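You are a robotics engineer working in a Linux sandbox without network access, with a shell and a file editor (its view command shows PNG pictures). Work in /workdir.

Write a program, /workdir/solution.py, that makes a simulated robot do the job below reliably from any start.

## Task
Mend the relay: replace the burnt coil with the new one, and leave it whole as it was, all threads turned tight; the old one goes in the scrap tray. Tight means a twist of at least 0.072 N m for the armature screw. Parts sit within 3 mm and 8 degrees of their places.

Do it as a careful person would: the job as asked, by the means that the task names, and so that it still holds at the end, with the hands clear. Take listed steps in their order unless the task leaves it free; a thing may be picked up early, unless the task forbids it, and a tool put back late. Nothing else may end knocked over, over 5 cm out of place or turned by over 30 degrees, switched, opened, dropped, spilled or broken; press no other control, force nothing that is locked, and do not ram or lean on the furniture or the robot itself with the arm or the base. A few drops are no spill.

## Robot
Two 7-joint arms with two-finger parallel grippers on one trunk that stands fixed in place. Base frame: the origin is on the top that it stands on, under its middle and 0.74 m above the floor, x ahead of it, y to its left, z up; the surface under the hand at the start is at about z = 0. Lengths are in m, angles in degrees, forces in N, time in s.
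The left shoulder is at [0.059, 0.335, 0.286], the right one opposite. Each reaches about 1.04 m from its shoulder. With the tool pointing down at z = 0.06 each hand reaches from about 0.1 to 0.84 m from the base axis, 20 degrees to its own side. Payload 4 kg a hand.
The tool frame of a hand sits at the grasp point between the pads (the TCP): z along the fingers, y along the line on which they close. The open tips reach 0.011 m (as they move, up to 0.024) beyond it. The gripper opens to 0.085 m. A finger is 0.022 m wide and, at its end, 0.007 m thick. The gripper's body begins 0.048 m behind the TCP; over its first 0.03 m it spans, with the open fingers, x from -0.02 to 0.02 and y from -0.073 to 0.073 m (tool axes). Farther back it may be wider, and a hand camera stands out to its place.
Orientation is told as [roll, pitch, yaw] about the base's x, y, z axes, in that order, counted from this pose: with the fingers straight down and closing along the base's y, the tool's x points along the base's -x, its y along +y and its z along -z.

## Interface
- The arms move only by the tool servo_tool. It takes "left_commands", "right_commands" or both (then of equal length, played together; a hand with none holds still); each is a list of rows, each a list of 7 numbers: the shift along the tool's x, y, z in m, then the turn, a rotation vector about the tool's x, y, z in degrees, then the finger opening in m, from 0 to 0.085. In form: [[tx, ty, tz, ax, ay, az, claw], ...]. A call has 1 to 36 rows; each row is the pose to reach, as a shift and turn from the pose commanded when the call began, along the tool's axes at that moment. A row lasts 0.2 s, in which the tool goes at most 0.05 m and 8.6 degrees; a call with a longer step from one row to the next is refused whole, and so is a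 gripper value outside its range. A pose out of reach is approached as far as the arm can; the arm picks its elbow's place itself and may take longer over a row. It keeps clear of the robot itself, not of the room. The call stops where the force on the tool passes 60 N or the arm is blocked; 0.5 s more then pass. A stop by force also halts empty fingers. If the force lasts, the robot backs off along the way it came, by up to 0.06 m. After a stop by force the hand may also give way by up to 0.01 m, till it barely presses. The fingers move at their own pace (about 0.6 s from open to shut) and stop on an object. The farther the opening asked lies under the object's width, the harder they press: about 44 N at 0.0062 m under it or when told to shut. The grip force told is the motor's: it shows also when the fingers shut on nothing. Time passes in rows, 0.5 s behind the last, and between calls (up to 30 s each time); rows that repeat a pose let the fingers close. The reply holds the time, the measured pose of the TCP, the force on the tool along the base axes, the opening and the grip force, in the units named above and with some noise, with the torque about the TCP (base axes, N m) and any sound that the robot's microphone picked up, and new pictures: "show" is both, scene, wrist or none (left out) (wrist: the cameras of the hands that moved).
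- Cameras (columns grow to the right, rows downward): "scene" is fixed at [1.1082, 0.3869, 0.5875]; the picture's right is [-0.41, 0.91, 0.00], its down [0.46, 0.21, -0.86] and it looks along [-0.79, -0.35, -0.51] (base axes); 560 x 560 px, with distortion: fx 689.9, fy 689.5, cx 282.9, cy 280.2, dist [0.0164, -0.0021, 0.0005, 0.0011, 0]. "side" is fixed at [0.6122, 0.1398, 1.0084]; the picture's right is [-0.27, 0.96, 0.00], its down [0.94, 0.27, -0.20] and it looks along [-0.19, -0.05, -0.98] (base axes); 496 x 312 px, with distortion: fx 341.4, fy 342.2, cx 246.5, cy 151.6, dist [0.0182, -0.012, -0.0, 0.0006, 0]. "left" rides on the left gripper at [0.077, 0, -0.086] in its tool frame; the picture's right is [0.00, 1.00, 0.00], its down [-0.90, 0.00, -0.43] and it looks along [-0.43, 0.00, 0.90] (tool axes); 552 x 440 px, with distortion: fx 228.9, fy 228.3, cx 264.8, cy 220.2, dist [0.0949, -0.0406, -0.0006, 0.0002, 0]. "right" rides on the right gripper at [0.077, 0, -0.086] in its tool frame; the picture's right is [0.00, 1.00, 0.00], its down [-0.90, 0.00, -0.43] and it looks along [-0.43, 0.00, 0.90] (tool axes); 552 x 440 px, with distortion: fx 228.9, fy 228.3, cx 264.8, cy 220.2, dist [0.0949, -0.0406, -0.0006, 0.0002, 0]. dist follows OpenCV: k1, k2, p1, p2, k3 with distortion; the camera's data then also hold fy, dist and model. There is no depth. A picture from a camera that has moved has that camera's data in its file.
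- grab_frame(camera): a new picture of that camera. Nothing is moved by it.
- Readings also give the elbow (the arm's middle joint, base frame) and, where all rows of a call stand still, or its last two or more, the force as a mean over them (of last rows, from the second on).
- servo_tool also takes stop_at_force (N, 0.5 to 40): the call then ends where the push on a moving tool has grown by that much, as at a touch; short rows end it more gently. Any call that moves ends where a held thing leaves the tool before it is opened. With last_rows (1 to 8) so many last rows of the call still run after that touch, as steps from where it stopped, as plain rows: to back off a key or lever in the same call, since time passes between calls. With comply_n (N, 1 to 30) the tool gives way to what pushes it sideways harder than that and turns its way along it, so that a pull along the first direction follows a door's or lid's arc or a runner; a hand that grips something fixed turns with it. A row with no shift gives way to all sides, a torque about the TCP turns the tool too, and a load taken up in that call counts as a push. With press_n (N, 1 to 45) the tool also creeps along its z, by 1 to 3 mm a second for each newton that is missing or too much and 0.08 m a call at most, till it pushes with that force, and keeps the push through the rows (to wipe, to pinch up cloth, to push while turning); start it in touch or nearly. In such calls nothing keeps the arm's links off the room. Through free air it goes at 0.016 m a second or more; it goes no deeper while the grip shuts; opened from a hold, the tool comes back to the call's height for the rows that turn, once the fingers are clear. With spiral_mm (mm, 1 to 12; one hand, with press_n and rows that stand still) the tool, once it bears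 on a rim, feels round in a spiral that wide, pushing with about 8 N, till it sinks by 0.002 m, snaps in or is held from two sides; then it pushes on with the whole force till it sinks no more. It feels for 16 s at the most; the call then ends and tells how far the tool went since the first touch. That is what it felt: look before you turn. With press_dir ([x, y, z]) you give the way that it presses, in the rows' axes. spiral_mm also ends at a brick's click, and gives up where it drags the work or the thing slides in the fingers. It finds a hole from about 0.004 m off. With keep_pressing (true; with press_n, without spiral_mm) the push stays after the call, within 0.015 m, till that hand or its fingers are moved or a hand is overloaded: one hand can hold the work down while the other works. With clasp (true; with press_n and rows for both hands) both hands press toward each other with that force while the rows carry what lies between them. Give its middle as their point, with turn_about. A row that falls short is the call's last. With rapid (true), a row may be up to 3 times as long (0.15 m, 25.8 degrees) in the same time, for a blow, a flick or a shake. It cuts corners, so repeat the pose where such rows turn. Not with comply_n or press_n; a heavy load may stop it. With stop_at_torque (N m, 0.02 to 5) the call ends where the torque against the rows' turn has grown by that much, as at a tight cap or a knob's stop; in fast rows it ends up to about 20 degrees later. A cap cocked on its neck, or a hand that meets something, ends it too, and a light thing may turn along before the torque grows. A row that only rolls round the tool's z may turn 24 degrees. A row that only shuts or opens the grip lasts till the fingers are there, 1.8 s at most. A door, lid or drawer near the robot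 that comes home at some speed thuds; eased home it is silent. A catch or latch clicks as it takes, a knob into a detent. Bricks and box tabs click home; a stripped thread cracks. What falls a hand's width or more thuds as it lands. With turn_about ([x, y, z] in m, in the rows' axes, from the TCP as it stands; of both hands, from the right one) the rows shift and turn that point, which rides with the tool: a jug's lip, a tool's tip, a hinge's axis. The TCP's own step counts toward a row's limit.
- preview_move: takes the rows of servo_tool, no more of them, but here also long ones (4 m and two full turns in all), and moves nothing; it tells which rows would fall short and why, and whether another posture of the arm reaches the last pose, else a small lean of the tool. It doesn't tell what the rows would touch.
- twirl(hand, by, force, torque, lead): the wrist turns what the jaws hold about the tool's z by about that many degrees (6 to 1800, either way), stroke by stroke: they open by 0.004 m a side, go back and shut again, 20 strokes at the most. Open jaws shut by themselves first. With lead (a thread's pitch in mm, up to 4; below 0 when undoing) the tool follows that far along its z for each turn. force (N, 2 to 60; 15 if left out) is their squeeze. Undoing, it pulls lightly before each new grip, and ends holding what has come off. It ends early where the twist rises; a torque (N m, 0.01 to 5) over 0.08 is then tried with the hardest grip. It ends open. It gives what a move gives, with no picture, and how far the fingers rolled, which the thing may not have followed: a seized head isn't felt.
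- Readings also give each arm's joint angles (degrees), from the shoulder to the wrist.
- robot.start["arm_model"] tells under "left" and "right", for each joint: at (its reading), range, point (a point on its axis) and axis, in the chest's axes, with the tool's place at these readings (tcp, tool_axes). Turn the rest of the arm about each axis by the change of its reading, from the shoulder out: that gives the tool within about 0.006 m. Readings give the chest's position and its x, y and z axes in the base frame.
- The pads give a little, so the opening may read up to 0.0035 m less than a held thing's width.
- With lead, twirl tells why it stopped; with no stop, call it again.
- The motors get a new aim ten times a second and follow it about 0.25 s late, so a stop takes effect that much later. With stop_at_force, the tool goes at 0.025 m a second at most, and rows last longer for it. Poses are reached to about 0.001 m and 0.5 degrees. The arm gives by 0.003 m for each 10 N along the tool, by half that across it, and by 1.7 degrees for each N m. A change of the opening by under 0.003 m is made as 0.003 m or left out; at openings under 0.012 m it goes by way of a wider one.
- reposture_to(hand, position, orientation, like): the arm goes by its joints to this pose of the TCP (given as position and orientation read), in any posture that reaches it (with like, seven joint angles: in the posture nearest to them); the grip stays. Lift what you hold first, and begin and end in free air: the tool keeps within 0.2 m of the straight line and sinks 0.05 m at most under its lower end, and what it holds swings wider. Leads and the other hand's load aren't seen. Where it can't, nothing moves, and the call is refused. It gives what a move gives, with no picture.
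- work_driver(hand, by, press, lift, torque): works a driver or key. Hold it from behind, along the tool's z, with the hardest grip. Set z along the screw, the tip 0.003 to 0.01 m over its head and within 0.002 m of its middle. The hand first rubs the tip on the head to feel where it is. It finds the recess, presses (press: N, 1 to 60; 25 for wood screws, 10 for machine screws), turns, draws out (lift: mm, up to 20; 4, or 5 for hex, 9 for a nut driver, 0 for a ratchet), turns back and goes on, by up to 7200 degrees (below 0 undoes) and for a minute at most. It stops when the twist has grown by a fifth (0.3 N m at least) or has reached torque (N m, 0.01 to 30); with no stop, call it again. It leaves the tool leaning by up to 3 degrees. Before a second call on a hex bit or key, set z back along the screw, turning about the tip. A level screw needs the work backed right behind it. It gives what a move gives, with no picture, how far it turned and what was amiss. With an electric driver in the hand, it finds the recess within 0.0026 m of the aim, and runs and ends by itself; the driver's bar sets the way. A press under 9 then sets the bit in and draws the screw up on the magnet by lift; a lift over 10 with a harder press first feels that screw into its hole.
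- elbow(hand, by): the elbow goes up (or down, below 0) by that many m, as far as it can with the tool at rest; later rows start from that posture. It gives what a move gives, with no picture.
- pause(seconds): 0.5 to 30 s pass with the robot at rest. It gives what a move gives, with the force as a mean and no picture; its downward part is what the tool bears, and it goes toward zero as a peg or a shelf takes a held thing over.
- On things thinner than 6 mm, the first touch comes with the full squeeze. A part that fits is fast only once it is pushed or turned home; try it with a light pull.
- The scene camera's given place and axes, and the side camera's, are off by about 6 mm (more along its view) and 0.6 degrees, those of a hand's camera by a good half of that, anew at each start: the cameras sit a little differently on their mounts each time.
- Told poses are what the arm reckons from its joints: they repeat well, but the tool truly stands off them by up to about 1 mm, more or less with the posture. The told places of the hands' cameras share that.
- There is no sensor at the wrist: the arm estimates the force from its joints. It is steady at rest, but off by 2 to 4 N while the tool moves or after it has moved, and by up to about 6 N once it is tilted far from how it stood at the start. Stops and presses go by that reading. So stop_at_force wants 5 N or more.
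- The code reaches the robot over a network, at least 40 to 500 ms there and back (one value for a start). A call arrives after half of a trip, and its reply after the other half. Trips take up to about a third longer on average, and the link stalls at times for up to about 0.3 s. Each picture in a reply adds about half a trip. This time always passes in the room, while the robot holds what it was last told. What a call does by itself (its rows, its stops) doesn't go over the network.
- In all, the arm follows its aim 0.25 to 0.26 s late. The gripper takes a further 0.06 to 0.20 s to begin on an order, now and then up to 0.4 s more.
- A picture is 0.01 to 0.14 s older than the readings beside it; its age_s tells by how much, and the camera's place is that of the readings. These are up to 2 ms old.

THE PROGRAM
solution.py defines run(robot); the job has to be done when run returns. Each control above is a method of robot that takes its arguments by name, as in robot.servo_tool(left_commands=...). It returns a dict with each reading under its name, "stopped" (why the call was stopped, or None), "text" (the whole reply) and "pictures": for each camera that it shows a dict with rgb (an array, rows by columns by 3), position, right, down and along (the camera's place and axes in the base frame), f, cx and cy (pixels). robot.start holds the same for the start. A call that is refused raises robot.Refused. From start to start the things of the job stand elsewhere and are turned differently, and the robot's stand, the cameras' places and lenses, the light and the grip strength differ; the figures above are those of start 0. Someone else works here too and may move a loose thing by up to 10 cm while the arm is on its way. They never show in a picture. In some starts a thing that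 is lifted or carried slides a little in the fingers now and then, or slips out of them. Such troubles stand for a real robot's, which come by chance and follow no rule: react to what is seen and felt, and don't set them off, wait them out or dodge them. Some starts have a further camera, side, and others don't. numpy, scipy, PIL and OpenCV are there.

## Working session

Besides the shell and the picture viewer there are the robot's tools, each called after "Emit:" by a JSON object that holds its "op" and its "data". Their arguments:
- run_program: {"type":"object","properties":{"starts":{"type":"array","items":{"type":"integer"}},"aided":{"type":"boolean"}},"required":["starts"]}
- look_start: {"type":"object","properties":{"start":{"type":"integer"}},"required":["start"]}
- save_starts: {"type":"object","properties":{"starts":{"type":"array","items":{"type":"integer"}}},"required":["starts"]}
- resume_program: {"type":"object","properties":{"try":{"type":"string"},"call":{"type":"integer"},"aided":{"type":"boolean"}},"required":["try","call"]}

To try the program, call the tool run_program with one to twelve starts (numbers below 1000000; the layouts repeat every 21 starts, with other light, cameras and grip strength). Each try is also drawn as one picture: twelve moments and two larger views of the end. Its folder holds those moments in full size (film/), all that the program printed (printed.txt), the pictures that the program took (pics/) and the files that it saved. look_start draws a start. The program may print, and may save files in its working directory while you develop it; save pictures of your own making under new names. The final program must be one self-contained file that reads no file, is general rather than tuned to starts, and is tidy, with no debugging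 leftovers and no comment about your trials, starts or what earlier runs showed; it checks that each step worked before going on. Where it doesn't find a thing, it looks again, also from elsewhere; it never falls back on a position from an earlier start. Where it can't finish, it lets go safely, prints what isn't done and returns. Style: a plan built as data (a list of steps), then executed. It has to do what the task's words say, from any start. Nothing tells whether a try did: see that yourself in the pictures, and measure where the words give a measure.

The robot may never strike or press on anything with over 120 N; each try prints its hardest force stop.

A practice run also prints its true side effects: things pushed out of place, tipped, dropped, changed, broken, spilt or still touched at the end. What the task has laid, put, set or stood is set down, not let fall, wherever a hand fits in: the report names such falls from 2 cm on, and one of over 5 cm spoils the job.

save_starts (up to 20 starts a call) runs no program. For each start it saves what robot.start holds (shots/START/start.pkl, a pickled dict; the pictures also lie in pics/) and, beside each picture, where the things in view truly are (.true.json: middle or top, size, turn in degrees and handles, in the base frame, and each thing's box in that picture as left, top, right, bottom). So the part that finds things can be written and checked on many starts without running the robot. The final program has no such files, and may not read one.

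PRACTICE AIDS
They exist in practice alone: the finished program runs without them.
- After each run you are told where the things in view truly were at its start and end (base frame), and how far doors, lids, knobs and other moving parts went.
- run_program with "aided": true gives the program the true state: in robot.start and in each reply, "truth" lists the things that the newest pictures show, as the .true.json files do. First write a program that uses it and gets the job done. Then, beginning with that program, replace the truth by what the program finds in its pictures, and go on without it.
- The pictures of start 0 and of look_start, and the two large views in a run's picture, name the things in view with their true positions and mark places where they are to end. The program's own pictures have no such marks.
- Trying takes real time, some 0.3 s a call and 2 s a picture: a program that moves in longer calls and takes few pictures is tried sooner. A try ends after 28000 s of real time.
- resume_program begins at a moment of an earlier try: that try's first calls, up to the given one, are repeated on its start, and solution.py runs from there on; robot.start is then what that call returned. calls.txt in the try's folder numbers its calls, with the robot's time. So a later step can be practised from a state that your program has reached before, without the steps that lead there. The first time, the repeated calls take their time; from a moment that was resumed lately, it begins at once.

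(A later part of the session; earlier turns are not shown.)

```bash
cd /workdir && cat mk && wc -l dev/m_*.py && awk 'length>120{print FILENAME": "FNR": "length}' dev/m_*.py
```

```text
#!/bin/bash
# mk [dev]: build solution.py
cd /workdir; cat dev/m_{geom,hand,shape,view,parts,find,bench,job}.py > solution.py
[ -n "$1" ] && cat "${@/#/dev/}" >> solution.py
python -m py_compile solution.py && wc -l solution.py; python -m pyflakes solution.py 2>/dev/null | grep -v "redefinition"
python dev/smoke.py
   485 dev/m_bench.py
   202 dev/m_find.py
   142 dev/m_geom.py
   238 dev/m_hand.py
   634 dev/m_job.py
    57 dev/m_parts.py
   175 dev/m_shape.py
   222 dev/m_view.py
  2155 total
dev/m_bench.py: 13: 131
dev/m_bench.py: 336: 121
dev/m_find.py: 40: 126
dev/m_job.py: 219: 121
dev/m_shape.py: 167: 125
dev/m_view.py: 81: 121
```

```bash
cd /workdir && cat dev/m_geom.py dev/m_hand.py
```

```text
import functools
import itertools
import math

import cv2
import numpy as np
from scipy.spatial.transform import Rotation

DOWN = np.diag([-1.0, 1.0, -1.0])
STILL = np.eye(4)


class Retry(Exception):
    """A step went wrong in a way that another attempt can mend."""


class Slipped(Retry):
    """The held thing is no longer between the fingers."""


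class Unscrew(Retry):
    """The work has to be taken up again from undoing the screw."""


class Stuck(Exception):
    """The job cannot go on."""


# ---------------------------------------------------------------- geometry

def vec(*v):
    return np.array(v, float)


def norm(v):
    return float(np.linalg.norm(v))


def rot(*degrees):
    return cv2.Rodrigues(np.radians(vec(*degrees)))[0]


def rotvec(R):
    return np.degrees(Rotation.from_matrix(R[:3, :3]).as_rotvec())


def frame(p=(0, 0, 0), R=np.eye(3)):
    T = np.eye(4)
    T[:3, :3], T[:3, 3] = R, p
    return T


def shift(x=0, y=0, z=0):
    return frame((x, y, z))


def turn(x=0, y=0, z=0):
    return frame(R=rot(x, y, z))


def inv(T):
    return frame(-T[:3, :3].T @ T[:3, 3], T[:3, :3].T)


def apply(T, points):
    return np.asarray(points, float) @ T[:3, :3].T + T[:3, 3]


def facing(roll=0, pitch=0, yaw=0):
    """Tool axes for an orientation as the robot tells it."""
    return Rotation.from_euler('xyz', [roll, pitch, yaw], degrees=True).as_matrix() @ DOWN


def down(p, yaw=0, pitch=0):
    return frame(p, facing(0, pitch, yaw))


def flat(x, y, z=0, yaw=0):
    return frame((x, y, z), rot(0, 0, yaw))


def at_height(T, z):
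    return frame((T[0, 3], T[1, 3], z), T[:3, :3])


def heading(T):
    return math.degrees(math.atan2(T[1, 0], T[0, 0]))


def twist_about_z(R):
    return math.degrees(math.atan2(R[1, 0] - R[0, 1], R[0, 0] + R[1, 1]))


def wrap(angle, period=360):
    return (angle + period / 2) % period - period / 2


class Arm:
    """Kinematics of one arm, to choose elbow-up postures."""

    def __init__(self, start, side):
        model, chest = start['arm_model'][side], vec(*start['chest position'])
        self.sense = 1 if side == 'left' else -1
        self.rest = vec(*model['at'])
        self.limit = np.array(model['range'], float)
        self.points = np.array(model['point']) + chest
        self.axes = np.array([vec(*a) / norm(a) for a in model['axis']])
        axes = Rotation.from_matrix(np.array(model['tool_axes']).T).as_matrix()
        self.tool = frame(vec(*model['tcp']) + chest, axes)
        self.shoulder = self.points[1]

    def forward(self, joints):
        T, points, axes = np.eye(4), [], []
        for p, a, change in zip(self.points, self.axes, joints - self.rest):
            points.append(apply(T, p))
            axes.append(T[:3, :3] @ a)
            R = rot(*(a * change))
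            T = T @ frame(p - R @ p, R)
        return T @ self.tool, np.array(points), np.array(axes)

    def posture(self, goal):
        """Joint angles for a tool pose, the elbow as high as the limits allow, or None."""
        wrist = goal[:3, 3] - 0.31 * goal[:3, 2] - self.shoulder
        q = vec(-self.sense * math.degrees(math.atan2(wrist[1], wrist[0])), 30, 0, 90, 0, 60, 0)
        q[6] = self.sense * twist_about_z(self.forward(q)[0][:3, :3].T @ goal[:3, :3])
        free = [0, 1, 3, 4, 5, 6]
        for swivel in (0, 15, -15, 30, -30):
            q[2] = swivel
            for _ in range(40):
                T, points, axes = self.forward(q)
                error = np.r_[goal[:3, 3] - T[:3, 3], 0.3 * np.radians(rotvec(goal[:3, :3] @ T[:3, :3].T))]
                if norm(error) < 1e-4:
                    break
                J = np.vstack([np.cross(axes, T[:3, 3] - points).T, 0.3 * axes.T])[:, free]
                step = np.degrees(J.T @ np.linalg.solve(J @ J.T + 1e-4 * np.eye(6), error))
                q[free] += step * min(1, 17 / np.abs(step).max())
            else:
                return None
            q = wrap(q)
            if (q > self.limit[:, 0] + 4).all() and (q < self.limit[:, 1] - 4).all():
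                return q
        return None


# ---------------------------------------------------------------- motion

WIDE = 0.085
SHUT_TIPS = 0.024
SAFE_HEIGHT = 0.18


def above_all(pose):
    return at_height(pose, max(pose[2, 3], SAFE_HEIGHT))


class Link:
    """The robot's controls and its newest readings."""

    def __init__(self, robot):
        self.robot, self.readings = robot, robot.start

    def call(self, control, **arguments):
        reply = getattr(self.robot, control)(**arguments)
        self.readings = reply
        return reply


class Hand:
    """One arm with its gripper and camera. Poses are given as the left arm reckons them."""

    def __init__(self, link, side):
        self.link, self.side = link, side
        self.arm = Arm(link.robot.start, side)
        self.offset = np.zeros(3)
        picture = link.robot.start['pictures'][side]
        axes = Rotation.from_matrix(np.array([picture[k] for k in ('right', 'down', 'along')]).T).as_matrix()
        self.mount = inv(self.pose) @ frame(picture['position'], axes)
        self.opening = self.room = WIDE
        self.part = self.held = self.held_width = self.view = None

    def read(self, name):
        return self.link.readings[f'{self.side}_{name}']

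    @property
    def pose(self):
        return frame(self.read('position') - self.offset, facing(*self.read('orientation')))

    @property
    def width(self):
        return self.read('gripper_width')

    def reaches(self, goal):
        """Whether the arm can take this pose, with its wrist clear of the other arm's foot."""
        wrist = apply(goal, np.outer((0.1, 0.2, 0.31), (0, 0, -1)))
        gaps = np.linalg.norm(wrist[:, :2] - self.arm.shoulder[:2] * (1, -1), axis=1)
        return gaps.min() > 0.16 and self.arm.posture(goal) is not None

    def cramped(self, goal):
        """Whether the wrist is close to the shoulder at this pose, or the tool points back at it."""
        away = apply(goal, (0, 0, -0.31)) - self.arm.shoulder
        return norm(away) < 0.31 or goal[:2, 2] @ away[:2] < -0.45 * norm(away[:2])

    def check_hold(self):
        if self.part:
            self.part.pose = self.pose @ self.held
            narrower = self.width < max(self.held_width - 0.006, self.held_width / 2)
            if narrower or 'left the tool' in (self.link.readings['stopped'] or ''):
                part, self.part = self.part, None
                part.lose()
                raise Slipped(f'the {part.name} slipped from the {self.side} hand')

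    def send(self, steps, **options):
        rows = [[float(v) for v in (*D[:3, 3], *rotvec(D), self.opening)] for D in steps]
        reply = self.link.call('servo_tool', **{f'{self.side}_commands': rows}, **options)
        self.check_hold()
        return reply

    def path(self, goals, step=None, degrees=8):
        """Eased straight legs through the goals, rolling the way that the wrist has room for."""
        step = step or (0.025 if self.part else 0.045)
        at, wrist, poses = self.pose, self.read('joint angles')[6], []
        for goal in goals:
            R = at[:3, :3].T @ goal[:3, :3]
            roll = twist_about_z(R)
            swing = rotvec(R @ rot(0, 0, -roll))
            if abs(wrist + self.arm.sense * roll) > 200:
                roll -= math.copysign(360, roll)
            wrist += self.arm.sense * roll
            way = goal[:3, 3] - at[:3, 3]
            count = math.ceil(1.3 * max(norm(way) / step, math.hypot(norm(swing), roll) / degrees, 0.5))
            for u in np.linspace(0, 1, count + 1)[1:]:
                u -= 0.3 * math.sin(2 * math.pi * u) / (2 * math.pi)
                poses.append(frame(at[:3, 3] + u * way, at[:3, :3] @ rot(*(u * swing)) @ rot(0, 0, u * roll)))
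            at = goal
        return poses

    def play(self, poses, show=None, **options):
        base = self.pose
        while poses:
            n = 1
            while n < min(36, len(poses)) and norm(rotvec(inv(base) @ poses[n])) < 170:
                n += 1
            rows, poses = poses[:n], poses[n:]
            if show and not poses:
                options['show'] = show
            reply = self.send([inv(base) @ T for T in rows], **options)
            base = rows[-1]
            if reply['stopped']:
                raise Retry(f'the {self.side} hand was stopped: {reply["stopped"]}')

    def move(self, *goals, step=None, rest=0, **options):
        """Through the goals, and once more to the last one if the hand ends off it."""
        for way in (goals, goals[-1:]):
            self.play(self.path(way, step) + [goals[-1]] * rest, **options)
            miss = inv(goals[-1]) @ self.pose
            if norm(miss[:3, 3]) < 0.006 and norm(rotvec(miss)) < 3:
                return
        raise Retry(f'the {self.side} hand fell short of its goal')

    def travel(self, goal):
        """Through free air to a pose, ending with the elbow up."""
        joints = self.arm.posture(goal)
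        if joints is None:
            raise Retry(f'a pose is out of the {self.side} hand\'s reach')
        twin = wrap(joints * (1, 1, 1, 1, 1, -1, 1) + (0, 0, 0, 0, 180, 0, 180))
        if abs(joints[5]) < 40 and abs(twin[4::2]).max() < 165:
            joints = min(joints, twin, key=lambda q: norm(q - self.read('joint angles')))
        angles = Rotation.from_matrix(goal[:3, :3] @ DOWN).as_euler('xyz', degrees=True)
        try:
            reply = self.link.call('reposture_to', hand=self.side, position=(goal[:3, 3] + self.offset).tolist(),
                                   orientation=angles.tolist(), like=joints.tolist())
        except self.link.robot.Refused:
            self.move(goal)
            return
        self.check_hold()
        if reply['stopped']:
            raise Retry(f'the {self.side} arm was stopped: {reply["stopped"]}')

    def rise(self, height):
        if self.pose[2, 3] < height - 0.002:
            self.play(self.path([at_height(self.pose, height)]))

    def back_off(self, distance):
        self.play(self.path([self.pose @ shift(z=-distance)], 0.02))

    def go(self, goal):
        """Up, across above everything, and down to a pose."""
        self.rise(SAFE_HEIGHT)
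        self.travel(above_all(goal))
        if goal[2, 3] < SAFE_HEIGHT:
            self.move(goal)

    def settle(self, goal, point=(0, 0, 0), tolerance=0.0004):
        """Bring a point that rides with the tool to where it is at the goal."""
        for _ in range(3):
            error = apply(goal, point) - apply(self.pose, point)
            if not tolerance < norm(error) < 0.01:
                break
            self.send([frame(self.pose[:3, :3].T @ error * 0.8)] * 3)

    def hop(self, way):
        """A very small shift, made in an arc so that the joints do not stick."""
        axes = self.pose[:3, :3]
        self.send([frame(axes.T @ (way + (0, 0, up / 1000))) for up in (3, 6, 6, 5, 4, 3, 2, 1, 0)])

    def slide(self, rise, step, **options):
        """Straight up or down."""
        way = self.pose[2, :3] * rise
        count = int(np.clip(math.ceil(abs(rise) / step), 1, 36))
        return self.send([frame(way * (i + 1) / count) for i in range(count)], **options)

    def advance(self, goal):
        """Straight to a pose that is turned as the tool is, unless something is in the way."""
        way = (inv(self.pose) @ goal)[:3, 3]
        count = int(np.clip(math.ceil(norm(way) / 0.004), 1, 36))
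        return not self.send([frame(way * (i + 1) / count) for i in range(count)], stop_at_force=8)['stopped']

    def lower(self, goal):
        """Set the held part down where it should touch at the goal; gives how far above that the hand ends."""
        over = shift(z=0.013) @ goal
        if self.pose[2, 3] < goal[2, 3] + 0.02 or self.advance(over):
            self.settle(over, apply(self.held, self.part.middle))
        return self.touch_down(goal[2, 3])

    def touch_down(self, height):
        for _ in range(4):
            before = self.pose[2, 3]
            stopped = self.slide(max(height - 0.012 - before, -0.03), 0.001, stop_at_force=5)['stopped']
            if self.pose[2, 3] < height + 0.002 or stopped and self.pose[2, 3] > before - 0.001:
                break
        return self.pose[2, 3] - height

    def press(self, force, **options):
        return self.send([STILL] * 5, press_n=force, **options)

    def close(self, width):
        """Shut the fingers on something of this width, or open them again; tells whether it was there."""
        self.room, self.opening = self.opening, 0
        self.send([STILL] * 2)
        gripped = abs(self.width - width) < 0.0045
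        if not gripped:
            self.let_go()
        return gripped

    def close_in(self, goal, width):
        """Centre the open fingers on something that must not be jolted, and bring them up to it in small steps."""
        for _ in range(3):
            error = (goal - self.pose)[:3, 3]
            if abs(error @ goal[:3, 1]) < 0.0003:
                break
            self.hop(0.8 * error)
        rows = [[0, 0, 0, 0, 0, 0, width + spare] for spare in (0.0085, 0.0053, 0.0021, -0.0011) for _ in range(2)]
        self.link.call('servo_tool', **{f'{self.side}_commands': rows})

    def take(self, part, held):
        self.part, self.held, self.held_width = part, held, self.width
        part.state = 'held'

    def let_go(self):
        self.opening, self.part = self.room, None
        self.send([STILL] * 2)

    def look(self, *goals, **options):
        if goals:
            self.move(*goals, rest=2, show='wrist', **options)
        else:
            self.send([STILL] * 2, show='wrist')
        self.view = View(self.link.readings['pictures'][self.side], self)
        return self.view

    def aimed(self, target, distance, axes):
        """The tool pose with these axes whose camera has the target in the middle of its picture."""
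        return frame(target - axes @ apply(self.mount, (0, 0, distance)), axes)

    def leaning(self, target, lean=None, roll=0):
        """Tool axes that point down and away from the shoulder; with no roll the camera is on the far side."""
        away = target[:2] - self.arm.shoulder[:2]
        if lean is None:
            lean = np.clip((norm(away) - 0.64) * 190, 0, 45)
        return facing(0, -lean, math.degrees(math.atan2(away[1], away[0]))) @ rot(0, 0, 180 + roll)
```

```bash
cd /workdir && cat dev/m_shape.py dev/m_view.py dev/m_parts.py
```

```text
# ---------------------------------------------------------------- shapes (given in mm, kept in m)

class Box:
    def __init__(self, x, y, z, colour=None):
        self.low, self.high = np.array([x, y, z], float).T / 1000
        self.colour = colour

    def edges(self, eye, gap):
        """Points on the edges that face the eye, and the edges' directions."""
        points, ways = [], []
        for a, b, c in ((0, 1, 2), (1, 2, 0), (2, 0, 1)):
            count = int((self.high[a] - self.low[a]) / gap + 0.3)
            for i, u in ((-1, self.low[b]), (1, self.high[b])):
                for j, w in ((-1, self.low[c]), (1, self.high[c])):
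                    if i * (eye[b] - u) > 0 or j * (eye[c] - w) > 0 or self.colour == 'clear':
                        p = np.zeros((count, 3))
                        p[:, a], p[:, b], p[:, c] = spread(self.low[a], self.high[a], count), u, w
                        points.append(p)
                        ways.append(np.tile(np.eye(3)[a], (count, 1)))
        return np.vstack(points or [np.zeros((0, 3))]), np.vstack(ways or [np.zeros((0, 3))])

    def skin(self, gap):
        ticks = [np.r_[a, spread(a, b, max(1, int((b - a) / gap))), b] for a, b in zip(self.low, self.high)]
        grid = np.stack(np.meshgrid(*ticks), -1).reshape(-1, 3)
        return grid[((grid == self.low) | (grid == self.high)).sum(1) == 1]

    def hides(self, points, eye):
        way = eye - points + 1e-12
        a, b = (self.low + 2e-5 - points) / way, (self.high - 2e-5 - points) / way
        return np.maximum(np.minimum(a, b).max(1), 0) < np.minimum(np.maximum(a, b).min(1), 1)


class Underside(Box):
    """A flat face that shows from well below only, and then is all that shows of its part."""

    def faces(self, eye):
        return eye[2] < -0.6 * norm(eye)

    def edges(self, eye, gap):
        return super().edges(eye, gap) if self.faces(eye) else (np.zeros((0, 3)),) * 2

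    def hides(self, points, eye):
        over = (points[:, :2] > self.low[:2] - 0.001) & (points[:, :2] < self.high[:2] + 0.001)
        return over.all(1) & (points[:, 2] > self.high[2] + 0.001) & self.faces(eye)


class Round:
    """A cylinder or cone along z; rims tells which of its two ends show as a line."""

    def __init__(self, radius, z, colour=None, at=(0, 0), rims=(True, True)):
        self.radius, self.z, self.at = np.ones(2) * radius / 1000, vec(*z) / 1000, vec(*at) / 1000
        self.colour, self.rims = colour, rims
        self.low = vec(*(self.at - self.radius.max()), self.z[0])
        self.high = vec(*(self.at + self.radius.max()), self.z[1])

    def ring(self, radius, z, gap):
        angle = np.linspace(0, 2 * np.pi, max(6, int(2 * np.pi * radius / gap)), endpoint=False)
        out = np.c_[np.cos(angle), np.sin(angle), 0 * angle]
        return vec(*self.at, z) + radius * out, np.cross((0, 0, 1), out)

    def edges(self, eye, gap):
        parts = [self.ring(r, z, gap) for r, z, shown in zip(self.radius, self.z, self.rims) if shown]
        side = eye[:2] - self.at
        slope = (self.radius[1] - self.radius[0]) / (self.z[1] - self.z[0])
        graze = (self.radius[0] + slope * (eye[2] - self.z[0])) / max(norm(side), 1e-9)
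        for sign in (-1, 1) if abs(graze) < 0.9 else ():
            angle = math.atan2(side[1], side[0]) + sign * math.acos(graze)
            a, b = np.c_[self.at + np.outer(self.radius, (math.cos(angle), math.sin(angle))), self.z]
            u = spread(0, 1, int(norm(b - a) / gap + 0.3))
            parts.append((a + np.outer(u, b - a), np.tile((b - a) / norm(b - a), (len(u), 1))))
        return tuple(np.vstack([np.zeros((0, 3))] + [part[i] for part in parts]) for i in (0, 1))

    def skin(self, gap):
        u = spread(0, 1, max(1, int((self.z[1] - self.z[0]) / gap)))
        rings = list(zip(np.interp(u, (0, 1), self.radius), np.interp(u, (0, 1), self.z)))
        rings += [(0.65 * r, z) for r, z in zip(self.radius, self.z)]
        return np.vstack([self.ring(r, z, gap)[0] for r, z in rings])

    def hides(self, points, eye):
        way, q = eye - points + 1e-12, points[:, :2] - self.at
        slope = (self.radius[1] - self.radius[0]) / (self.z[1] - self.z[0])
        r, dr = self.radius[0] - 2e-5 + slope * (points[:, 2] - self.z[0]), slope * way[:, 2]
        u, v = ((z - points[:, 2]) / way[:, 2] for z in self.z + (2e-5, -2e-5))
        first, last = np.maximum(np.minimum(u, v), 0), np.minimum(np.maximum(u, v), 1)
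        a = (way[:, :2] ** 2).sum(1) - dr * dr
        b = (q * way[:, :2]).sum(1) - r * dr
        c = (q * q).sum(1) - r * r
        nearest = np.clip(-b / np.where(abs(a) < 1e-12, 1e-12, a), first, last)
        return (first < last) & np.any([a * t * t + 2 * b * t + c < 0 for t in (first, nearest, last)], 0)


def spread(low, high, count):
    return low + (high - low) * (np.arange(count) + 1) / (count + 1)


def hidden(solids, points, eye):
    return np.any([np.zeros(len(points), bool)] + [s.hides(points, eye) for s in solids if s.colour != 'clear'], 0)


def fingers(width):
    """What of the gripper may be in its camera's way."""
    half, tip = 500 * width, 22 - 14 * (width / 0.085) ** 2
    solids = [Box((-40, 30), (-45, 45), (-80, -50))]
    for s in (-1, 1):
        solids.append(Box((-12, 12), sorted((s * (half - 0.3), s * (half + 10))), (tip - 40, tip + 1)))
        solids.append(Box((-21, 21), sorted((s * (half + 1), s * 75)), (-70, tip - 33)))
    return solids


def hand_points(width):
    """Points all over the gripper, its camera and the wrist."""
    boxes = fingers(width)[1:] + [Box((-35, 35), (-42, 42), (-130, -75)), Box((58, 96), (-22, 22), (-108, -70))]
    corners = [corner for box in boxes for corner in itertools.product(*zip(box.low, box.high))]
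    return np.vstack([corners, Round(48, (-300, -130)).skin(0.03), *(box.skin(0.015) for box in boxes)])


def grid(span, step, axes=np.eye(3)[:2]):
    ticks = np.arange(-round(span / step), round(span / step) + 1) * step
    return np.stack(np.meshgrid(*[ticks] * len(axes)), -1).reshape(-1, len(axes)) @ axes


class Part:
    """A thing's shape, and what is known of its pose in the base frame.

    solids show in pictures and unseen ones only take up room. mark is the colour, middle and size
    of the patch that gives it away, period the turn after which it looks the same, faint the
    strength of its edges, sure the likeness that counts as seeing it, rests its poses on a level
    top, the proper one first, and twin the turn end for end after which it looks nearly the same.
    Its state is lost, loose (found as it happens to lie), parked (put on the bare table), held or
    fitted (in the relay).
    """

    def __init__(self, name, solids, unseen=(), mark=None, period=360, faint=1.0, sure=0.42, rests=(STILL,), twin=None):
        self.name, self.solids, self.unseen = name, solids, unseen
        self.period, self.faint, self.sure, self.rests, self.twin = period, faint, sure, rests, twin
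        self.colour, self.mark, self.patch = (mark[0], vec(*mark[1]) / 1000, mark[2] / 1000) if mark else (None,) * 3
        bulk = [*solids, *unseen]
        self.low, self.high = np.min([s.low for s in bulk], 0), np.max([s.high for s in bulk], 0)
        self.middle = (self.low + self.high) / 2
        self.points = np.vstack([s.skin(0.009) for s in bulk])
        self.clear, self.tiny, self.paint = solids[0].colour == 'clear', norm(self.high - self.low) < 0.02, {}
        for s in solids:
            if s.colour and not self.clear:
                skin = s.skin(0.12 * norm(s.high - s.low))
                self.paint[s.colour] = np.vstack([self.paint.get(s.colour, skin[:0]), skin])
        self.pose = None
        self.state = 'lost'

    @property
    def centre(self):
        return apply(self.pose, self.middle)

    def lose(self):
        self.state = 'lost'


class Relief:
    """The heights of some parts on the table, grown sideways by a margin."""

    def __init__(self, parts, top, margin):
        heights = np.full((400, 400), top, np.float32)
        for part in parts:
            points = apply(part.pose, part.points)
            np.maximum.at(heights, self.cells(points), points[:, 2])
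        self.heights = cv2.dilate(heights, cv2.getStructuringElement(cv2.MORPH_ELLIPSE, [2 * round(margin / 0.004) + 1] * 2))

    @staticmethod
    def cells(points):
        return tuple(np.clip((points[:, :2] + (0.3, 0.7)) / 0.004, 0, 399).astype(int).T)

    def sunk(self, points):
        """How deep the deepest of these points lies under the relief."""
        return (self.heights[self.cells(points)] - points[:, 2]).max()


# ---------------------------------------------------------------- pictures

class View:
    """A picture of a hand's camera."""

    def __init__(self, picture, hand):
        self.hand, self.tool, self.fingers = hand, hand.pose, fingers(hand.width)
        self.rgb = picture['rgb'].astype(np.float32)
        self.soft = np.sqrt(self.rgb + 4)
        self.size = vec(*self.rgb.shape[1::-1])
        self.focal = vec(picture['f'], picture.get('fy', picture['f']))
        self.middle = vec(picture['cx'], picture['cy'])
        self.distortion = vec(*picture.get('dist', [0] * 5))

    @property
    def pose(self):
        return self.tool @ self.hand.mount

    def pixels(self, points):
        """Where points given in the camera's axes show."""
        depth = np.maximum(points[..., 2], 1e-3)
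        x, y = points[..., 0] / depth, points[..., 1] / depth
        r = np.minimum(x * x + y * y, 2.5)
        k1, k2, p1, p2, k3 = self.distortion
        gain = 1 + r * (k1 + r * (k2 + r * k3))
        return np.stack([x * gain + 2 * p1 * x * y + p2 * (r + 2 * x * x),
                         y * gain + p1 * (r + 2 * y * y) + 2 * p2 * x * y], -1) * self.focal + self.middle

    def project(self, points):
        return self.pixels(apply(inv(self.pose), points))

    def rays(self, pixels):
        matrix = np.array([[self.focal[0], 0, self.middle[0]], [0, self.focal[1], self.middle[1]], [0, 0, 1]])
        q = cv2.undistortPoints(np.array(pixels, float).reshape(-1, 1, 2), matrix, self.distortion)[:, 0]
        return np.c_[q, np.ones(len(q))]

    def on_level(self, pixels, height):
        """Where the rays of these pixels meet a level plane."""
        rays = self.rays(pixels) @ self.pose[:3, :3].T
        return self.pose[:3, 3] + rays * (height - self.pose[2, 3]) / np.minimum(rays[:, 2:], -1e-3)

    def sees(self, points):
        """Which of these points are in the picture and not behind the fingers."""
        uv = self.project(points)
        inside = ((uv > 5) & (uv < self.size - 5)).all(1)
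        return inside & ~hidden(self.fingers, apply(inv(self.tool), points), self.hand.mount[:3, 3])

    def visible(self, solids, pose, points, others):
        shown = self.sees(apply(pose, points))
        for blockers, place in [(solids, pose), *others]:
            to_local = inv(place)
            shown &= ~hidden(blockers, apply(to_local @ pose, points), apply(to_local, self.pose[:3, 3]))
        return shown

    def outline(self, solids, pose, spacing, others=()):
        """Visible edge points of a shape, so many pixels apart, and the edges' normals in the picture."""
        eye = apply(inv(pose), self.pose[:3, 3])
        parts = [s.edges(eye, spacing * max(norm(eye), 0.1) / self.focal[0]) for s in solids]
        points, ways = (np.vstack([part[i] for part in parts]) for i in (0, 1))
        along = self.project(apply(pose, points + 1e-3 * ways)) - self.project(apply(pose, points))
        length = np.linalg.norm(along, axis=1)
        keep = length > 0.3e-3 * self.focal[0] / max(norm(eye), 0.2)
        if others is not None:
            keep &= self.visible(solids, pose, points, others)
        return points[keep], along[keep, ::-1] * (1, -1) / length[keep, None]

    def nearest_edges(self, pixels, normals, reach):
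        """Offset along each normal to the likeliest edge, and that edge's strength."""
        steps = np.arange(-reach - 1.5, reach + 1.51, 0.5)
        across = normals[:, None, None] * steps[:, None, None]
        along = (normals[:, ::-1] * (1, -1))[:, None, None] * vec(-1.5, 0, 1.5)[:, None]
        profile = sample(self.soft, pixels[:, None, None] + across + along, cv2.INTER_CUBIC).mean(2)
        slope = np.linalg.norm(profile[:, 3:] - profile[:, :-3], axis=2)
        steps = (steps[3:] + steps[:-3]) / 2
        peaks = slope[:, 1:-1] * ((slope[:, 1:-1] >= slope[:, :-2]) & (slope[:, 1:-1] > slope[:, 2:]))
        best = np.argmax(np.sqrt(peaks) * np.exp(-0.25 * (steps[1:-1] / (0.6 * reach)) ** 2), 1)
        rows = np.arange(len(best))
        a, b, c = (slope[rows, best + i] for i in range(3))
        return steps[best + 1] + np.clip(0.25 * (a - c) / np.minimum(a - 2 * b + c, -1e-6), -0.5, 0.5), peaks[rows, best]

    def open(self):
        """1 where the picture shows the room, 0 on the fingers and along the border."""
        columns, rows = (np.arange(2, n, 4) for n in self.size)
        pixels = np.stack(np.meshgrid(columns, rows), -1).reshape(-1, 2)
        free = self.sees(apply(self.pose, self.rays(pixels))).reshape(len(rows), -1)
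        return cv2.resize(free.astype(np.float32), self.rgb.shape[1::-1])

    def tones(self):
        """For each pixel: red against green, green against blue, and brightness against the picture's usual."""
        r, g, b = cv2.split(cv2.GaussianBlur(self.rgb, None, 0.7) + 2)
        return (r - g) / (r + g), (g - b) / (g + b), (r + g + b) / np.median((r + g + b)[self.open > 0.5])

    def tints(self):
        """For each colour, how well each pixel has it, from 0 to 1."""
        warm, golden, light = self.tones
        grey = ramp(warm, -0.1, -0.05) * ramp(warm, 0.16, 0.1) * ramp(golden, 0.3, 0.2)
        maps = {'red': ramp(warm, 0.13, 0.21) * ramp(golden, 0.3, 0.2),
                'yellow': ramp(golden, 0.17, 0.3) * ramp(warm, -0.05, 0.02) * ramp(warm, 0.26, 0.19),
                'brown': ramp(warm, 0.06, 0.11) * ramp(warm, 0.32, 0.26) * ramp(light, 1.3, 0.9),
                'dark': np.maximum(grey * ramp(light, 1.3, 0.9), ramp(light, 0.5, 0.35)),
                'pale': grey * ramp(light, 1.0, 1.3),
                'green': cv2.erode(ramp(warm, -0.005, -0.03) * self.open, np.ones((13, 13))),
                'steel': grey * ramp(warm, -0.035, -0.01),
                'white': grey * ramp(light, 1.4, 1.6)}
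        return {colour: tint * self.open for colour, tint in maps.items()}

    def slopes(self):
        """For each of eight directions, how strong an edge runs across it near each pixel."""
        soft = cv2.GaussianBlur(self.soft, None, 0.8)
        dx, dy = (cv2.Sobel(soft, -1, i, 1 - i, scale=0.2) for i in (1, 0))
        maps = [np.linalg.norm(dx * math.cos(a) + dy * math.sin(a), axis=2) for a in np.arange(8) * np.pi / 8]
        maps = [np.maximum(maps[i] - 1.5 * maps[i - 4], 0) * self.open for i in range(8)]
        return np.array([cv2.GaussianBlur(cv2.dilate(m, np.ones((3, 3))), None, 0.7) for m in maps])

    def lines(self):
        """The same for edges that are faint but long and straight, with the picture's grain taken off."""
        x, y = np.meshgrid(*[np.arange(-9, 10)] * 2)
        maps = []
        for a in np.arange(8) * np.pi / 8:
            across, along = x * math.cos(a) + y * math.sin(a), y * math.cos(a) - x * math.sin(a)
            kernel = across * np.exp(-0.5 * (across / 1.1) ** 2 - 0.5 * (along / 4) ** 2)
            maps.append(np.linalg.norm(cv2.filter2D(self.soft, -1, 2 * kernel / abs(kernel).sum()), axis=2))
        maps = np.array([cv2.dilate(m, np.ones((3, 3))) for m in maps])
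        return np.maximum(maps - 1.2 * np.median(maps[:, self.tints['green'] > 0.5]) - 0.5 * np.roll(maps, 4, 0), 0)

    def clutter(self, points):
        """The share of these points that shows something other than bare table."""
        cells = self.cells(points, np.zeros((1, 3)))
        return np.maximum(ramp(self.slopes.max(0)[cells], 0.5, 1.0), self.tints['white'][cells]).mean()

    def blobs(self, colour):
        """Middle and area of each patch of a colour."""
        _, _, stats, middles = cv2.connectedComponentsWithStats((self.tints[colour] > 0.5).astype(np.uint8))
        return [(m, area) for m, area in zip(middles[1:], stats[1:, cv2.CC_STAT_AREA]) if area > 8]

    def cells(self, points, shifts):
        uv = np.clip(self.project(points + shifts[:, None]), 0, self.size - 1).round().astype(int)
        return uv[..., 1], uv[..., 0]

    def silhouette(self, part, pose, shifts):
        """How well the part's silhouette stands out from the green table, for each of the shifts."""
        eye, size = self.pose[:3, 3], norm(part.high - part.low)
        way = apply(pose, part.middle) - eye
        across = np.linalg.svd([way])[2][1:]
        points = eye + way + grid(0.6 * size, 0.04 * size, across)
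        covered = hidden(part.solids, apply(inv(pose), points + 0.2 * (points - eye)), apply(inv(pose), eye))
        model, seen = covered - covered.mean(), self.tones[0][self.cells(points, shifts)]
        seen = seen - seen.mean(1, keepdims=True)
        return seen @ model / (norm(model) * np.sqrt((seen * seen + 1e-4).sum(1)))

    def likeness(self, part, pose, shifts=np.zeros((1, 3)), others=()):
        """How much the picture looks like the part at this pose, from 0 to 1, for each of the shifts."""
        if part.tiny:
            return self.silhouette(part, pose, shifts)
        others = [(part.unseen, pose), *others]
        points, normals = self.outline(part.solids, pose, 5, others)
        direction = np.round(np.arctan2(normals[:, 1], normals[:, 0]) * 8 / np.pi).astype(int) % 8
        cells = self.cells(apply(pose, points), shifts)
        strength = np.tanh((self.lines if part.clear else self.slopes)[(direction, *cells)] / part.faint)
        if part.clear:
            weights = 1 + (apply(pose, points)[:, 2] > apply(pose, part.points)[:, 2].max() - 0.002)
            counted = weights * self.tints['green'][cells]
            return (counted * strength).sum(1) / (0.5 * counted.sum(1) + 0.5 * weights.sum() + 12)
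        pixels = self.project(apply(pose, points))
        weights = 1 / np.exp(-((pixels - pixels[:, None]) ** 2).sum(2) / 8).sum(1)
        tints, shares = [], []
        for colour, skin in part.paint.items():
            shown = skin[self.visible(part.solids, pose, skin, others)]
            if len(shown) > 3:
                tints.append(self.tints[colour][self.cells(apply(pose, shown), shifts)].mean(1))
                shares.append(min(len(shown) / len(skin), 0.14) ** 2)
        return strength @ weights / (weights.sum() + 6) * (0.2 + 0.8 * np.average(tints, 0, shares) if tints else 1)


def ramp(x, zero, one):
    return np.clip((x - zero) / (one - zero), 0, 1)


def sample(image, pixels, method=cv2.INTER_LINEAR):
    rows = pixels.astype(np.float32).reshape(len(pixels), -1, 2)
    found = cv2.remap(image, rows, None, method, borderMode=cv2.BORDER_REPLICATE)
    return found.reshape(*pixels.shape[:-1], -1)


def nudge(x):
    return frame(x[:3], rot(*x[3:6]))


def fit_edges(sightings, freedom, reaches=(4, 3, 2, 1.5, 1.5), faint=1.0):
    """Parameters, a priori zero within freedom, that put shapes' edges on those in the pictures.

    A sighting is (view, solids, place, others): place(x) gives the shape's pose for the
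    parameters x, and others are the (solids, pose) that may stand in front of it.
    """
    freedom = vec(*freedom)
    x, free = 0 * freedom, np.flatnonzero(freedom)
    for reach in reaches:
        rows = [np.zeros((0, len(free) + 2))]
        for view, solids, place, others in sightings:
            points, normals = view.outline(solids, place(x), 4, others)
            if len(points):
                pixels = view.project(apply(place(x), points))
                moved = [view.project(apply(place(x + 1e-3 * freedom * (np.arange(len(x)) == i)), points))
                         for i in free]
                slopes = ((np.array(moved) - pixels) * normals).sum(2) * 1e3
                rows.append(np.column_stack([*view.nearest_edges(pixels, normals, reach), *slopes]))
        rows = np.vstack(rows)
        offset, strength, J = rows[:, 0], rows[:, 1], rows[:, 2:]
        step = np.zeros(len(free))
        for _ in range(6):
            weight = np.minimum(strength / faint, 1) / (1 + ((offset - J @ step) / (0.3 * reach)) ** 2) ** 2
            step = np.linalg.solve(J.T @ (weight[:, None] * J) + np.eye(len(free)),
                                   J.T @ (weight * offset) - x[free] / freedom[free])
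        x[free] += step * freedom[free]
    return x


# ---------------------------------------------------------------- the parts (mm)

NO_RIMS = (False, False)
PADS = [box for s in (-1, 1) for box in (Box((9.8, 9.8), sorted((s * 44.65, s * 50)), (-28.4, 8.5)),
                                         Box((-9.6, -9.6), (s * 42, s * 42), (-28.4, 8.5)),
                                         Box((-9.6, 9.8), (s * 42, s * 42), (8.5, 8.5)))]
BASE = [Box((-80, 80), (-55.1, 55.1), (6.8, 6.8), 'pale'), Box((-47, 47), (-31.2, 31.2), (6.8, 25.7), 'dark'),
        Box((-40.3, 40.3), (-24.5, 24.5), (25.7, 30.7))]
TOP = [Box((-33.9, 37), (-11.1, 11.1), (80, 80)), Box((-4.6, 20.4), (-11, 11), (80, 90), 'red')]
INSIDE = [Round(17, (32, 74), at=(6, 0)), Box((-35, -15), (-13, 13), (30, 77)), Box((30, 37), (-10, 10), (30, 76))]
BLADE = [Round((3, 1.2), (-6, 0), 'dark', rims=(False, True)), Round(3, (-15.4, -6), 'dark', rims=NO_RIMS),
         Round(2.8, (-101, -15.4), rims=(False, True))]
HANDLE = [Round((13.3, 11), (-106, -101.5), 'red', rims=(False, True)),
          Round((12.7, 13.3), (-127, -106), 'red', rims=(True, False)),
          Round((16.5, 12.7), (-160, -127), 'dark', rims=NO_RIMS),
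          Round(16.5, (-187.7, -160), 'dark', rims=(True, False)),
          Round((13, 16.5), (-202, -187.7), 'red', rims=(True, False))]
ARMATURE = [Box((-41, 29), (-11.1, 11.1), (2.9, 2.9), 'pale'), Box((-12.6, 12), (-11.2, 11.2), (2.9, 12.6), 'red'),
            Box((12, 28.9), (4.75, 9.25), (3, 3)), Box((12, 28.9), (-9.25, -4.75), (3, 3)),
            Underside((-41, 29), (-11.1, 11.1), (0, 0), 'steel'), Underside((-34, -32), (-1, 1), (0, 0), 'dark')]
SCREW = [Round(2, (0, 9), rims=(True, False)), Round(3.9, (9, 11.8)), Round((3.9, 2.6), (11.8, 13), rims=NO_RIMS)]
STRIP = [Box((-41, 29), (-11, 11), (0, 2))]
COVER = [Box((-43.7, 43.7), (-27.5, 27.5), (0, 70.5), 'clear')]
TABS = [Box((-14, 14), (-14, 14), (0, 7))]
TRAY = [box for s in (-1, 1) for box in (Box((-65.5, 65.5), sorted((s * 46, s * 50.8)), (0, 29.2), 'red'),
                                         Box(sorted((s * 60.7, s * 65.5)), (-50.8, 50.8), (0, 29.2), 'red'))]

SEATS = {'cover': shift(z=0.025), 'armature': shift(0.008, 0, 0.077),
         'burnt coil': shift(0.006, 0, 0.032), 'new coil': shift(0.006, 0, 0.032)}


def coil_shape(colour):
    return [Box((-17.8, 17.8), (-17.8, 17.8), (7.8, 12.3), 'dark'), Round(16.2, (14, 40.2), colour),
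            Round(17.8, (40.2, 41.8), 'dark'), Round(4.6, (7.78, 41.82))]


def make_parts():
    def coil(name, colour):
        return Part(name, coil_shape(colour), TABS, (colour, (0, 0, 26), 26), 90, twin=shift(z=0.054) @ turn(x=180),
                    rests=(STILL, shift(z=0.0178) @ turn(y=90), shift(z=0.0418) @ turn(y=180)))

    parts = [Part('relay', BASE + TOP, INSIDE, ('red', (8, 0, 88), 28)),
             Part('cover', COVER, period=180, faint=0.15, sure=0.5,
                  rests=(STILL, shift(z=0.0437) @ turn(y=90), shift(z=0.0275) @ turn(x=90))),
             Part('armature', ARMATURE, STRIP, ('red', (0, 0, 9), 24), sure=0.55, twin=flat(-0.012, 0, 0, 180),
                  rests=(STILL, shift(z=0.0112) @ turn(x=90), shift(z=0.0112) @ turn(x=-90),
                         shift(z=0.0126) @ turn(x=180))),
             Part('screw', SCREW, (), ('steel', (0, 0, 8), 8), sure=0.65,
                  rests=(shift(z=0.0015) @ turn(y=74), shift(z=0.013) @ turn(y=180))),
             coil('burnt coil', 'brown'),
             coil('new coil', 'yellow'),
             Part('driver', BLADE + HANDLE, (), ('red', (0, 0, -114), 26),
                  rests=(shift(z=0.0115) @ turn(y=93.3) @ shift(z=0.102),)),
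             Part('tray', TRAY, (), ('red', (0, 0, 15), 115), 180)]
    return {part.name: part for part in parts}
```

```bash
cd /workdir && cat dev/m_find.py
```

```text
# ---------------------------------------------------------------- finding things

def best_of(fits):
    return max(fits, key=lambda fit: fit[0], default=(0, None))


def about(part, pose, change, axes=np.eye(3)):
    """The pose after a change that is given in these axes, about the part's middle."""
    pivot = frame(apply(pose, part.middle), axes)
    return pivot @ change @ inv(pivot) @ pose


def lean_of(pose):
    """The rotation vector that brings the pose's most upright axis to plumb."""
    axis = pose[:3, abs(pose[2, :3]).argmax()]
    return np.degrees(np.cross(axis * np.sign(axis[2]), (0, 0, 1)))


def pixel_size(view, point):
    return max(apply(inv(view.pose), point)[2], 0.05) / view.focal[0]


def ranked(part, view, poses, span, others=(), axes=np.eye(3)[:2]):
    """Each pose, shifted by up to span to where it looks most like the part, with that likeness; best first."""
    found = []
    for pose in poses:
        shifts = grid(span, 2.5 * pixel_size(view, apply(pose, part.middle)), axes)
        scores = view.likeness(part, pose, shifts, others)
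        found.append((scores.max(), frame(shifts[scores.argmax()]) @ pose))
    return sorted(found, key=lambda item: -item[0])


def refine(part, view, pose, freedom, others=(), axes=np.eye(3)):
    """The pose fitted to the edges, free by so much along and about the axes, and its likeness."""
    def place(x):
        return about(part, pose, nudge(x), axes)

    pose = place(fit_edges([(view, part.solids, place, [(part.unseen, pose), *others])], freedom, faint=max(part.faint, 0.3)))
    return view.likeness(part, pose, others=others)[0], pose


def turn_step(part, view, point):
    return min(15.0, math.degrees(5 * pixel_size(view, point) / norm(part.high - part.low) * 2))


def guesses(part, rest, view, top, near, radius):
    """Poses in this rest, turned every way, that put the part's mark on a patch of its colour.

    The clear cover is tried all over the bare table, and the armature's blank underside on all that is grey.
    """
    blank = isinstance(part.solids[-1], Underside) and rest[2, 2] < -0.9
    mark = apply(rest, part.middle if part.clear or blank else part.mark)
    if part.clear or blank:
        tint, step, around = ('steel', 0.018, 0) if blank else ('green', 0.06, 0.03)
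        points = vec(*near[:2], top + mark[2] * (1 + blank)) + grid(min(radius, 0.36), step)
        points = points[view.sees(points)]
        points = points[view.tints[tint][view.cells(points, grid(around, 0.03))].mean(0) > 0.4]
        points[:, 2] = top + mark[2]
    else:
        found = [(view.on_level([pixel], top + mark[2])[0], area) for pixel, area in view.blobs(part.colour)]
        points = [p for p, area in found if 0.3 < math.sqrt(area) * pixel_size(view, p) / part.patch < 1.7]
    period = part.period if abs(rest[2, 2]) > 0.99 or part.clear else 360
    return [flat(*point, yaw) @ frame(-mark) @ rest for point in points if norm(point[:2] - near[:2]) < radius
            for yaw in np.arange(0, period, turn_step(part, view, point))]


def calibrate(hand, relay, views):
    """Find how the hand's camera sits on its mount from views of the relay; gives the relay's pose too."""
    pose, rows = relay.pose.copy(), []
    seen = np.concatenate([ranked(relay, view, [pose], 0.024)[0][1][:2, 3] for view in views])
    for R in (view.pose[:3, :3] for view in views):
        rows.append(np.c_[np.eye(2), np.outer(R[:2, 2], R[2, :2] / R[2, 2]) - R[:2, :2]])
    pose[0, 3], pose[1, 3], right, lower = np.linalg.lstsq(np.vstack(rows), seen, rcond=None)[0]
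    hand.mount = hand.mount @ shift(right, lower)

    def through(view, x):
        return view.pose @ inv(nudge(x[6:])) @ inv(view.pose)

    for reaches, pads in (((7, 6, 5, 4, 3), []), ((4, 3, 2, 2), []), ((3, 3, 2, 1.5, 1.5), views[::2])):
        sightings = [(v, relay.solids, lambda x, v=v: through(v, x) @ pose @ nudge(x), [(relay.unseen, pose)])
                     for v in views]
        sightings += [(v, PADS, lambda x, v=v: through(v, x) @ v.tool, None) for v in pads]
        x = fit_edges(sightings, [0.005, 0.005, 0.0015, 0, 0, 2] + [0.004] * 3 + [0.5] * 3, reaches)
        pose, hand.mount = pose @ nudge(x), hand.mount @ nudge(x[6:])
    return min(view.likeness(relay, pose)[0] for view in views), pose


def in_fingers(part, view, held):
    """The part's pose in the tool's frame, changed only if it has clearly slid or pivoted between the pads."""
    axes = view.tool[:3, :3]
    step = turn_step(part, view, view.tool[:3, 3])
    poses = [view.tool @ turn(y=a) @ held for a in np.arange(-round(35 / step), round(35 / step) + 1) * step]
    starts = [view.tool @ held] + [pose for _, pose in ranked(part, view, poses, 0.014, axes=axes.T[::2])[:3]]
    fits = [refine(part, view, pose, (0.003, 0.0005, 0.003, 0.5, 4, 0.5), axes=axes) for pose in starts]
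    score, pose = best_of(fits)
    if score > max(view.likeness(part, starts[0])[0] + 0.13, part.sure):
        return inv(view.tool) @ pose
    return held


def pinched(part, held, round_side):
    """The part's pose in the tool's frame once the pads have centred and squared it."""
    normal = held[1, :3] * ((1, 1, 0) if round_side else abs(held[1, :3]) == abs(held[1, :3]).max())
    R = rot(*np.degrees(np.cross(held[:3, :3] @ normal / norm(normal), (0, 1, 0)))) @ held[:3, :3]
    return frame(apply(held, part.middle) * (1, 0, 1) - R @ part.middle, R)


def driver_in_hand(tip):
    """The pose in the tool's frame of a driver that is held from behind and has its tip here."""
    return frame(tip, rot(*np.degrees([-tip[1], tip[0], 0]) / tip[2]) @ rot(0, 0, -90))


def tip_off(view, tool, tip):
    """How far from this point in the tool's frame a driver's tip shows: sideways, and up.

    It is told by the step from the dark end to the bright shaft, which shows before any background.
    """
    near = apply(tool, tip * (1 - 0.0145 / norm(tip)))
    u, v = np.meshgrid(*[np.linspace(-8, 8, 161)] * 2)
    dark = cv2.GaussianBlur(np.float32((abs(u) < 1.8) & (v < 0)), None, 7)
    mask = (abs(u) < np.where((v < 0) & (v > -5), 3.2, 1.5)) & (v < 6)
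    axes = upright_axes(view, near)
    score, step = best_match(view, near, 0.005, -dark, mask, axes)
    return axes @ (step - near) if score > 0.6 else vec(0.005, 0.005)


def locate_tip(sightings, tip):
    """How surely and where a driver's tip shows, from pairs of a view and the pose of the hand that holds it."""
    shaft = Part('shaft', BLADE[:2] + [Round(2.8, (-55, -15.4), rims=(False, True))])
    shifts, found = grid(0.02, 0.001, np.eye(3)), []
    shifts = shifts[(abs(shifts) < (0.0055, 0.0025, 1)).all(1)]
    for start in tip * (1, 0, 1) + grid(0.04, 0.01, np.eye(3)[:1]):
        scores = np.mean([view.likeness(shaft, tool @ driver_in_hand(start), shifts @ tool[:3, :3].T)
                          for view, tool in sightings], 0)
        scores -= 0.06 * np.tanh(np.linalg.norm(start + shifts - tip, axis=1) / 0.006)
        found.append((scores.max(), start + shifts[scores.argmax()]))
    score, tip = best_of(found)
    rows, offs = [np.diag([0.1, 0.1, 0.1, 0.4])], [np.zeros(4)]
    for view, tool in sightings:
        ray = apply(tool, tip) - view.pose[:3, 3]
        axes = upright_axes(view, apply(tool, tip))
        axes[1, :2] = -ray[:2] * ray[2] / (ray[:2] @ ray[:2])
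        rows.append(np.c_[0.91 * axes @ tool[:3, :3], (1, 0)])
        offs.append(tip_off(view, tool, tip))
    return score, tip + np.linalg.lstsq(np.vstack(rows), np.concatenate(offs), rcond=None)[0][:3]


def tab_contrast(view, side):
    """How clearly a row of three tabs shows under the edge of a coil's foot that faces along the side's x."""
    across, height = np.meshgrid(np.linspace(-0.0095, 0.0095, 39), np.linspace(0.001, 0.005, 9))
    points = np.stack([np.full_like(across, 0.015), across, height], -1)
    profile = sample(view.soft, view.project(apply(side, points))).mean(0)
    u = across[0] / 0.0124
    terms = np.c_[np.cos(2 * np.pi * u), np.ones_like(u), u, u * u]
    return norm(np.linalg.lstsq(terms, profile, rcond=None)[0][0])


def section(view, point, span, axes=np.eye(3)[:2]):
    """The picture as it falls on a plane through a point (a level one, unless axes are given), in steps of 0.1 mm."""
    offsets = grid(span, 0.0001, axes)
    side = round(math.sqrt(len(offsets)))
    return sample(view.soft.mean(2), view.project(point + offsets).reshape(side, side, 2))[..., 0]


def best_match(view, near, span, model, mask, axes=np.eye(3)[:2]):
    """How well a model of a section shows within span of a point, and where."""
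    picture = section(view, near, span + 0.0001 * (len(model) // 2), axes)
    scores = cv2.matchTemplate(picture, np.float32(model), cv2.TM_CCOEFF_NORMED, mask=np.float32(mask))
    scores = np.nan_to_num(scores, nan=0, posinf=0)
    return scores.max(), near + grid(span, 0.0001, axes)[scores.argmax()]


def head_from_above(view, near, model):
    """How well the screw's head, of which a section is given, shows on the level of a point near it, and where."""
    disc = np.linalg.norm(grid(0.0045, 0.0001), axis=1).reshape(model.shape) < 0.0045
    return best_match(view, near, 0.006, model, disc)


def hole_from_above(view, near):
    """How well an empty hole shows in a bright plate on the level of a point near it, and where."""
    radius = np.linalg.norm(grid(0.0055, 0.0001), axis=1).reshape(111, 111)
    return best_match(view, near, 0.002, ramp(radius, 0.0017, 0.003), radius < 0.0055)


def upright_axes(view, point):
    """The axes of the upright plane through a point that faces the camera."""
    across = np.cross((0, 0, 1), point - view.pose[:3, 3])
    return np.array([across / norm(across), (0, 0, 1)])


def head_from_side(view, near):
    """How well the dark flank of an upright screw's head shows near a point, and where the head's top is."""
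    way = view.pose[:3, 3] - near
    slope = way[2] / norm(way[:2])
    u, v = np.meshgrid(*[np.linspace(-8, 8, 161)] * 2)
    drop = -v - slope * np.sqrt(np.maximum(3.8 ** 2 - u * u, 0))
    flank = np.float32((abs(u) < 3.8) & (drop > 0.7) & (drop < 4))
    blurred = cv2.GaussianBlur(flank, None, 8)
    mask = (blurred > 0.01) & (np.hypot(u, v / slope) > 2.8) & ((abs(u) > 2.6) | (drop < 3.5))
    return best_match(view, near, 0.005, -blurred, mask, upright_axes(view, near))
```

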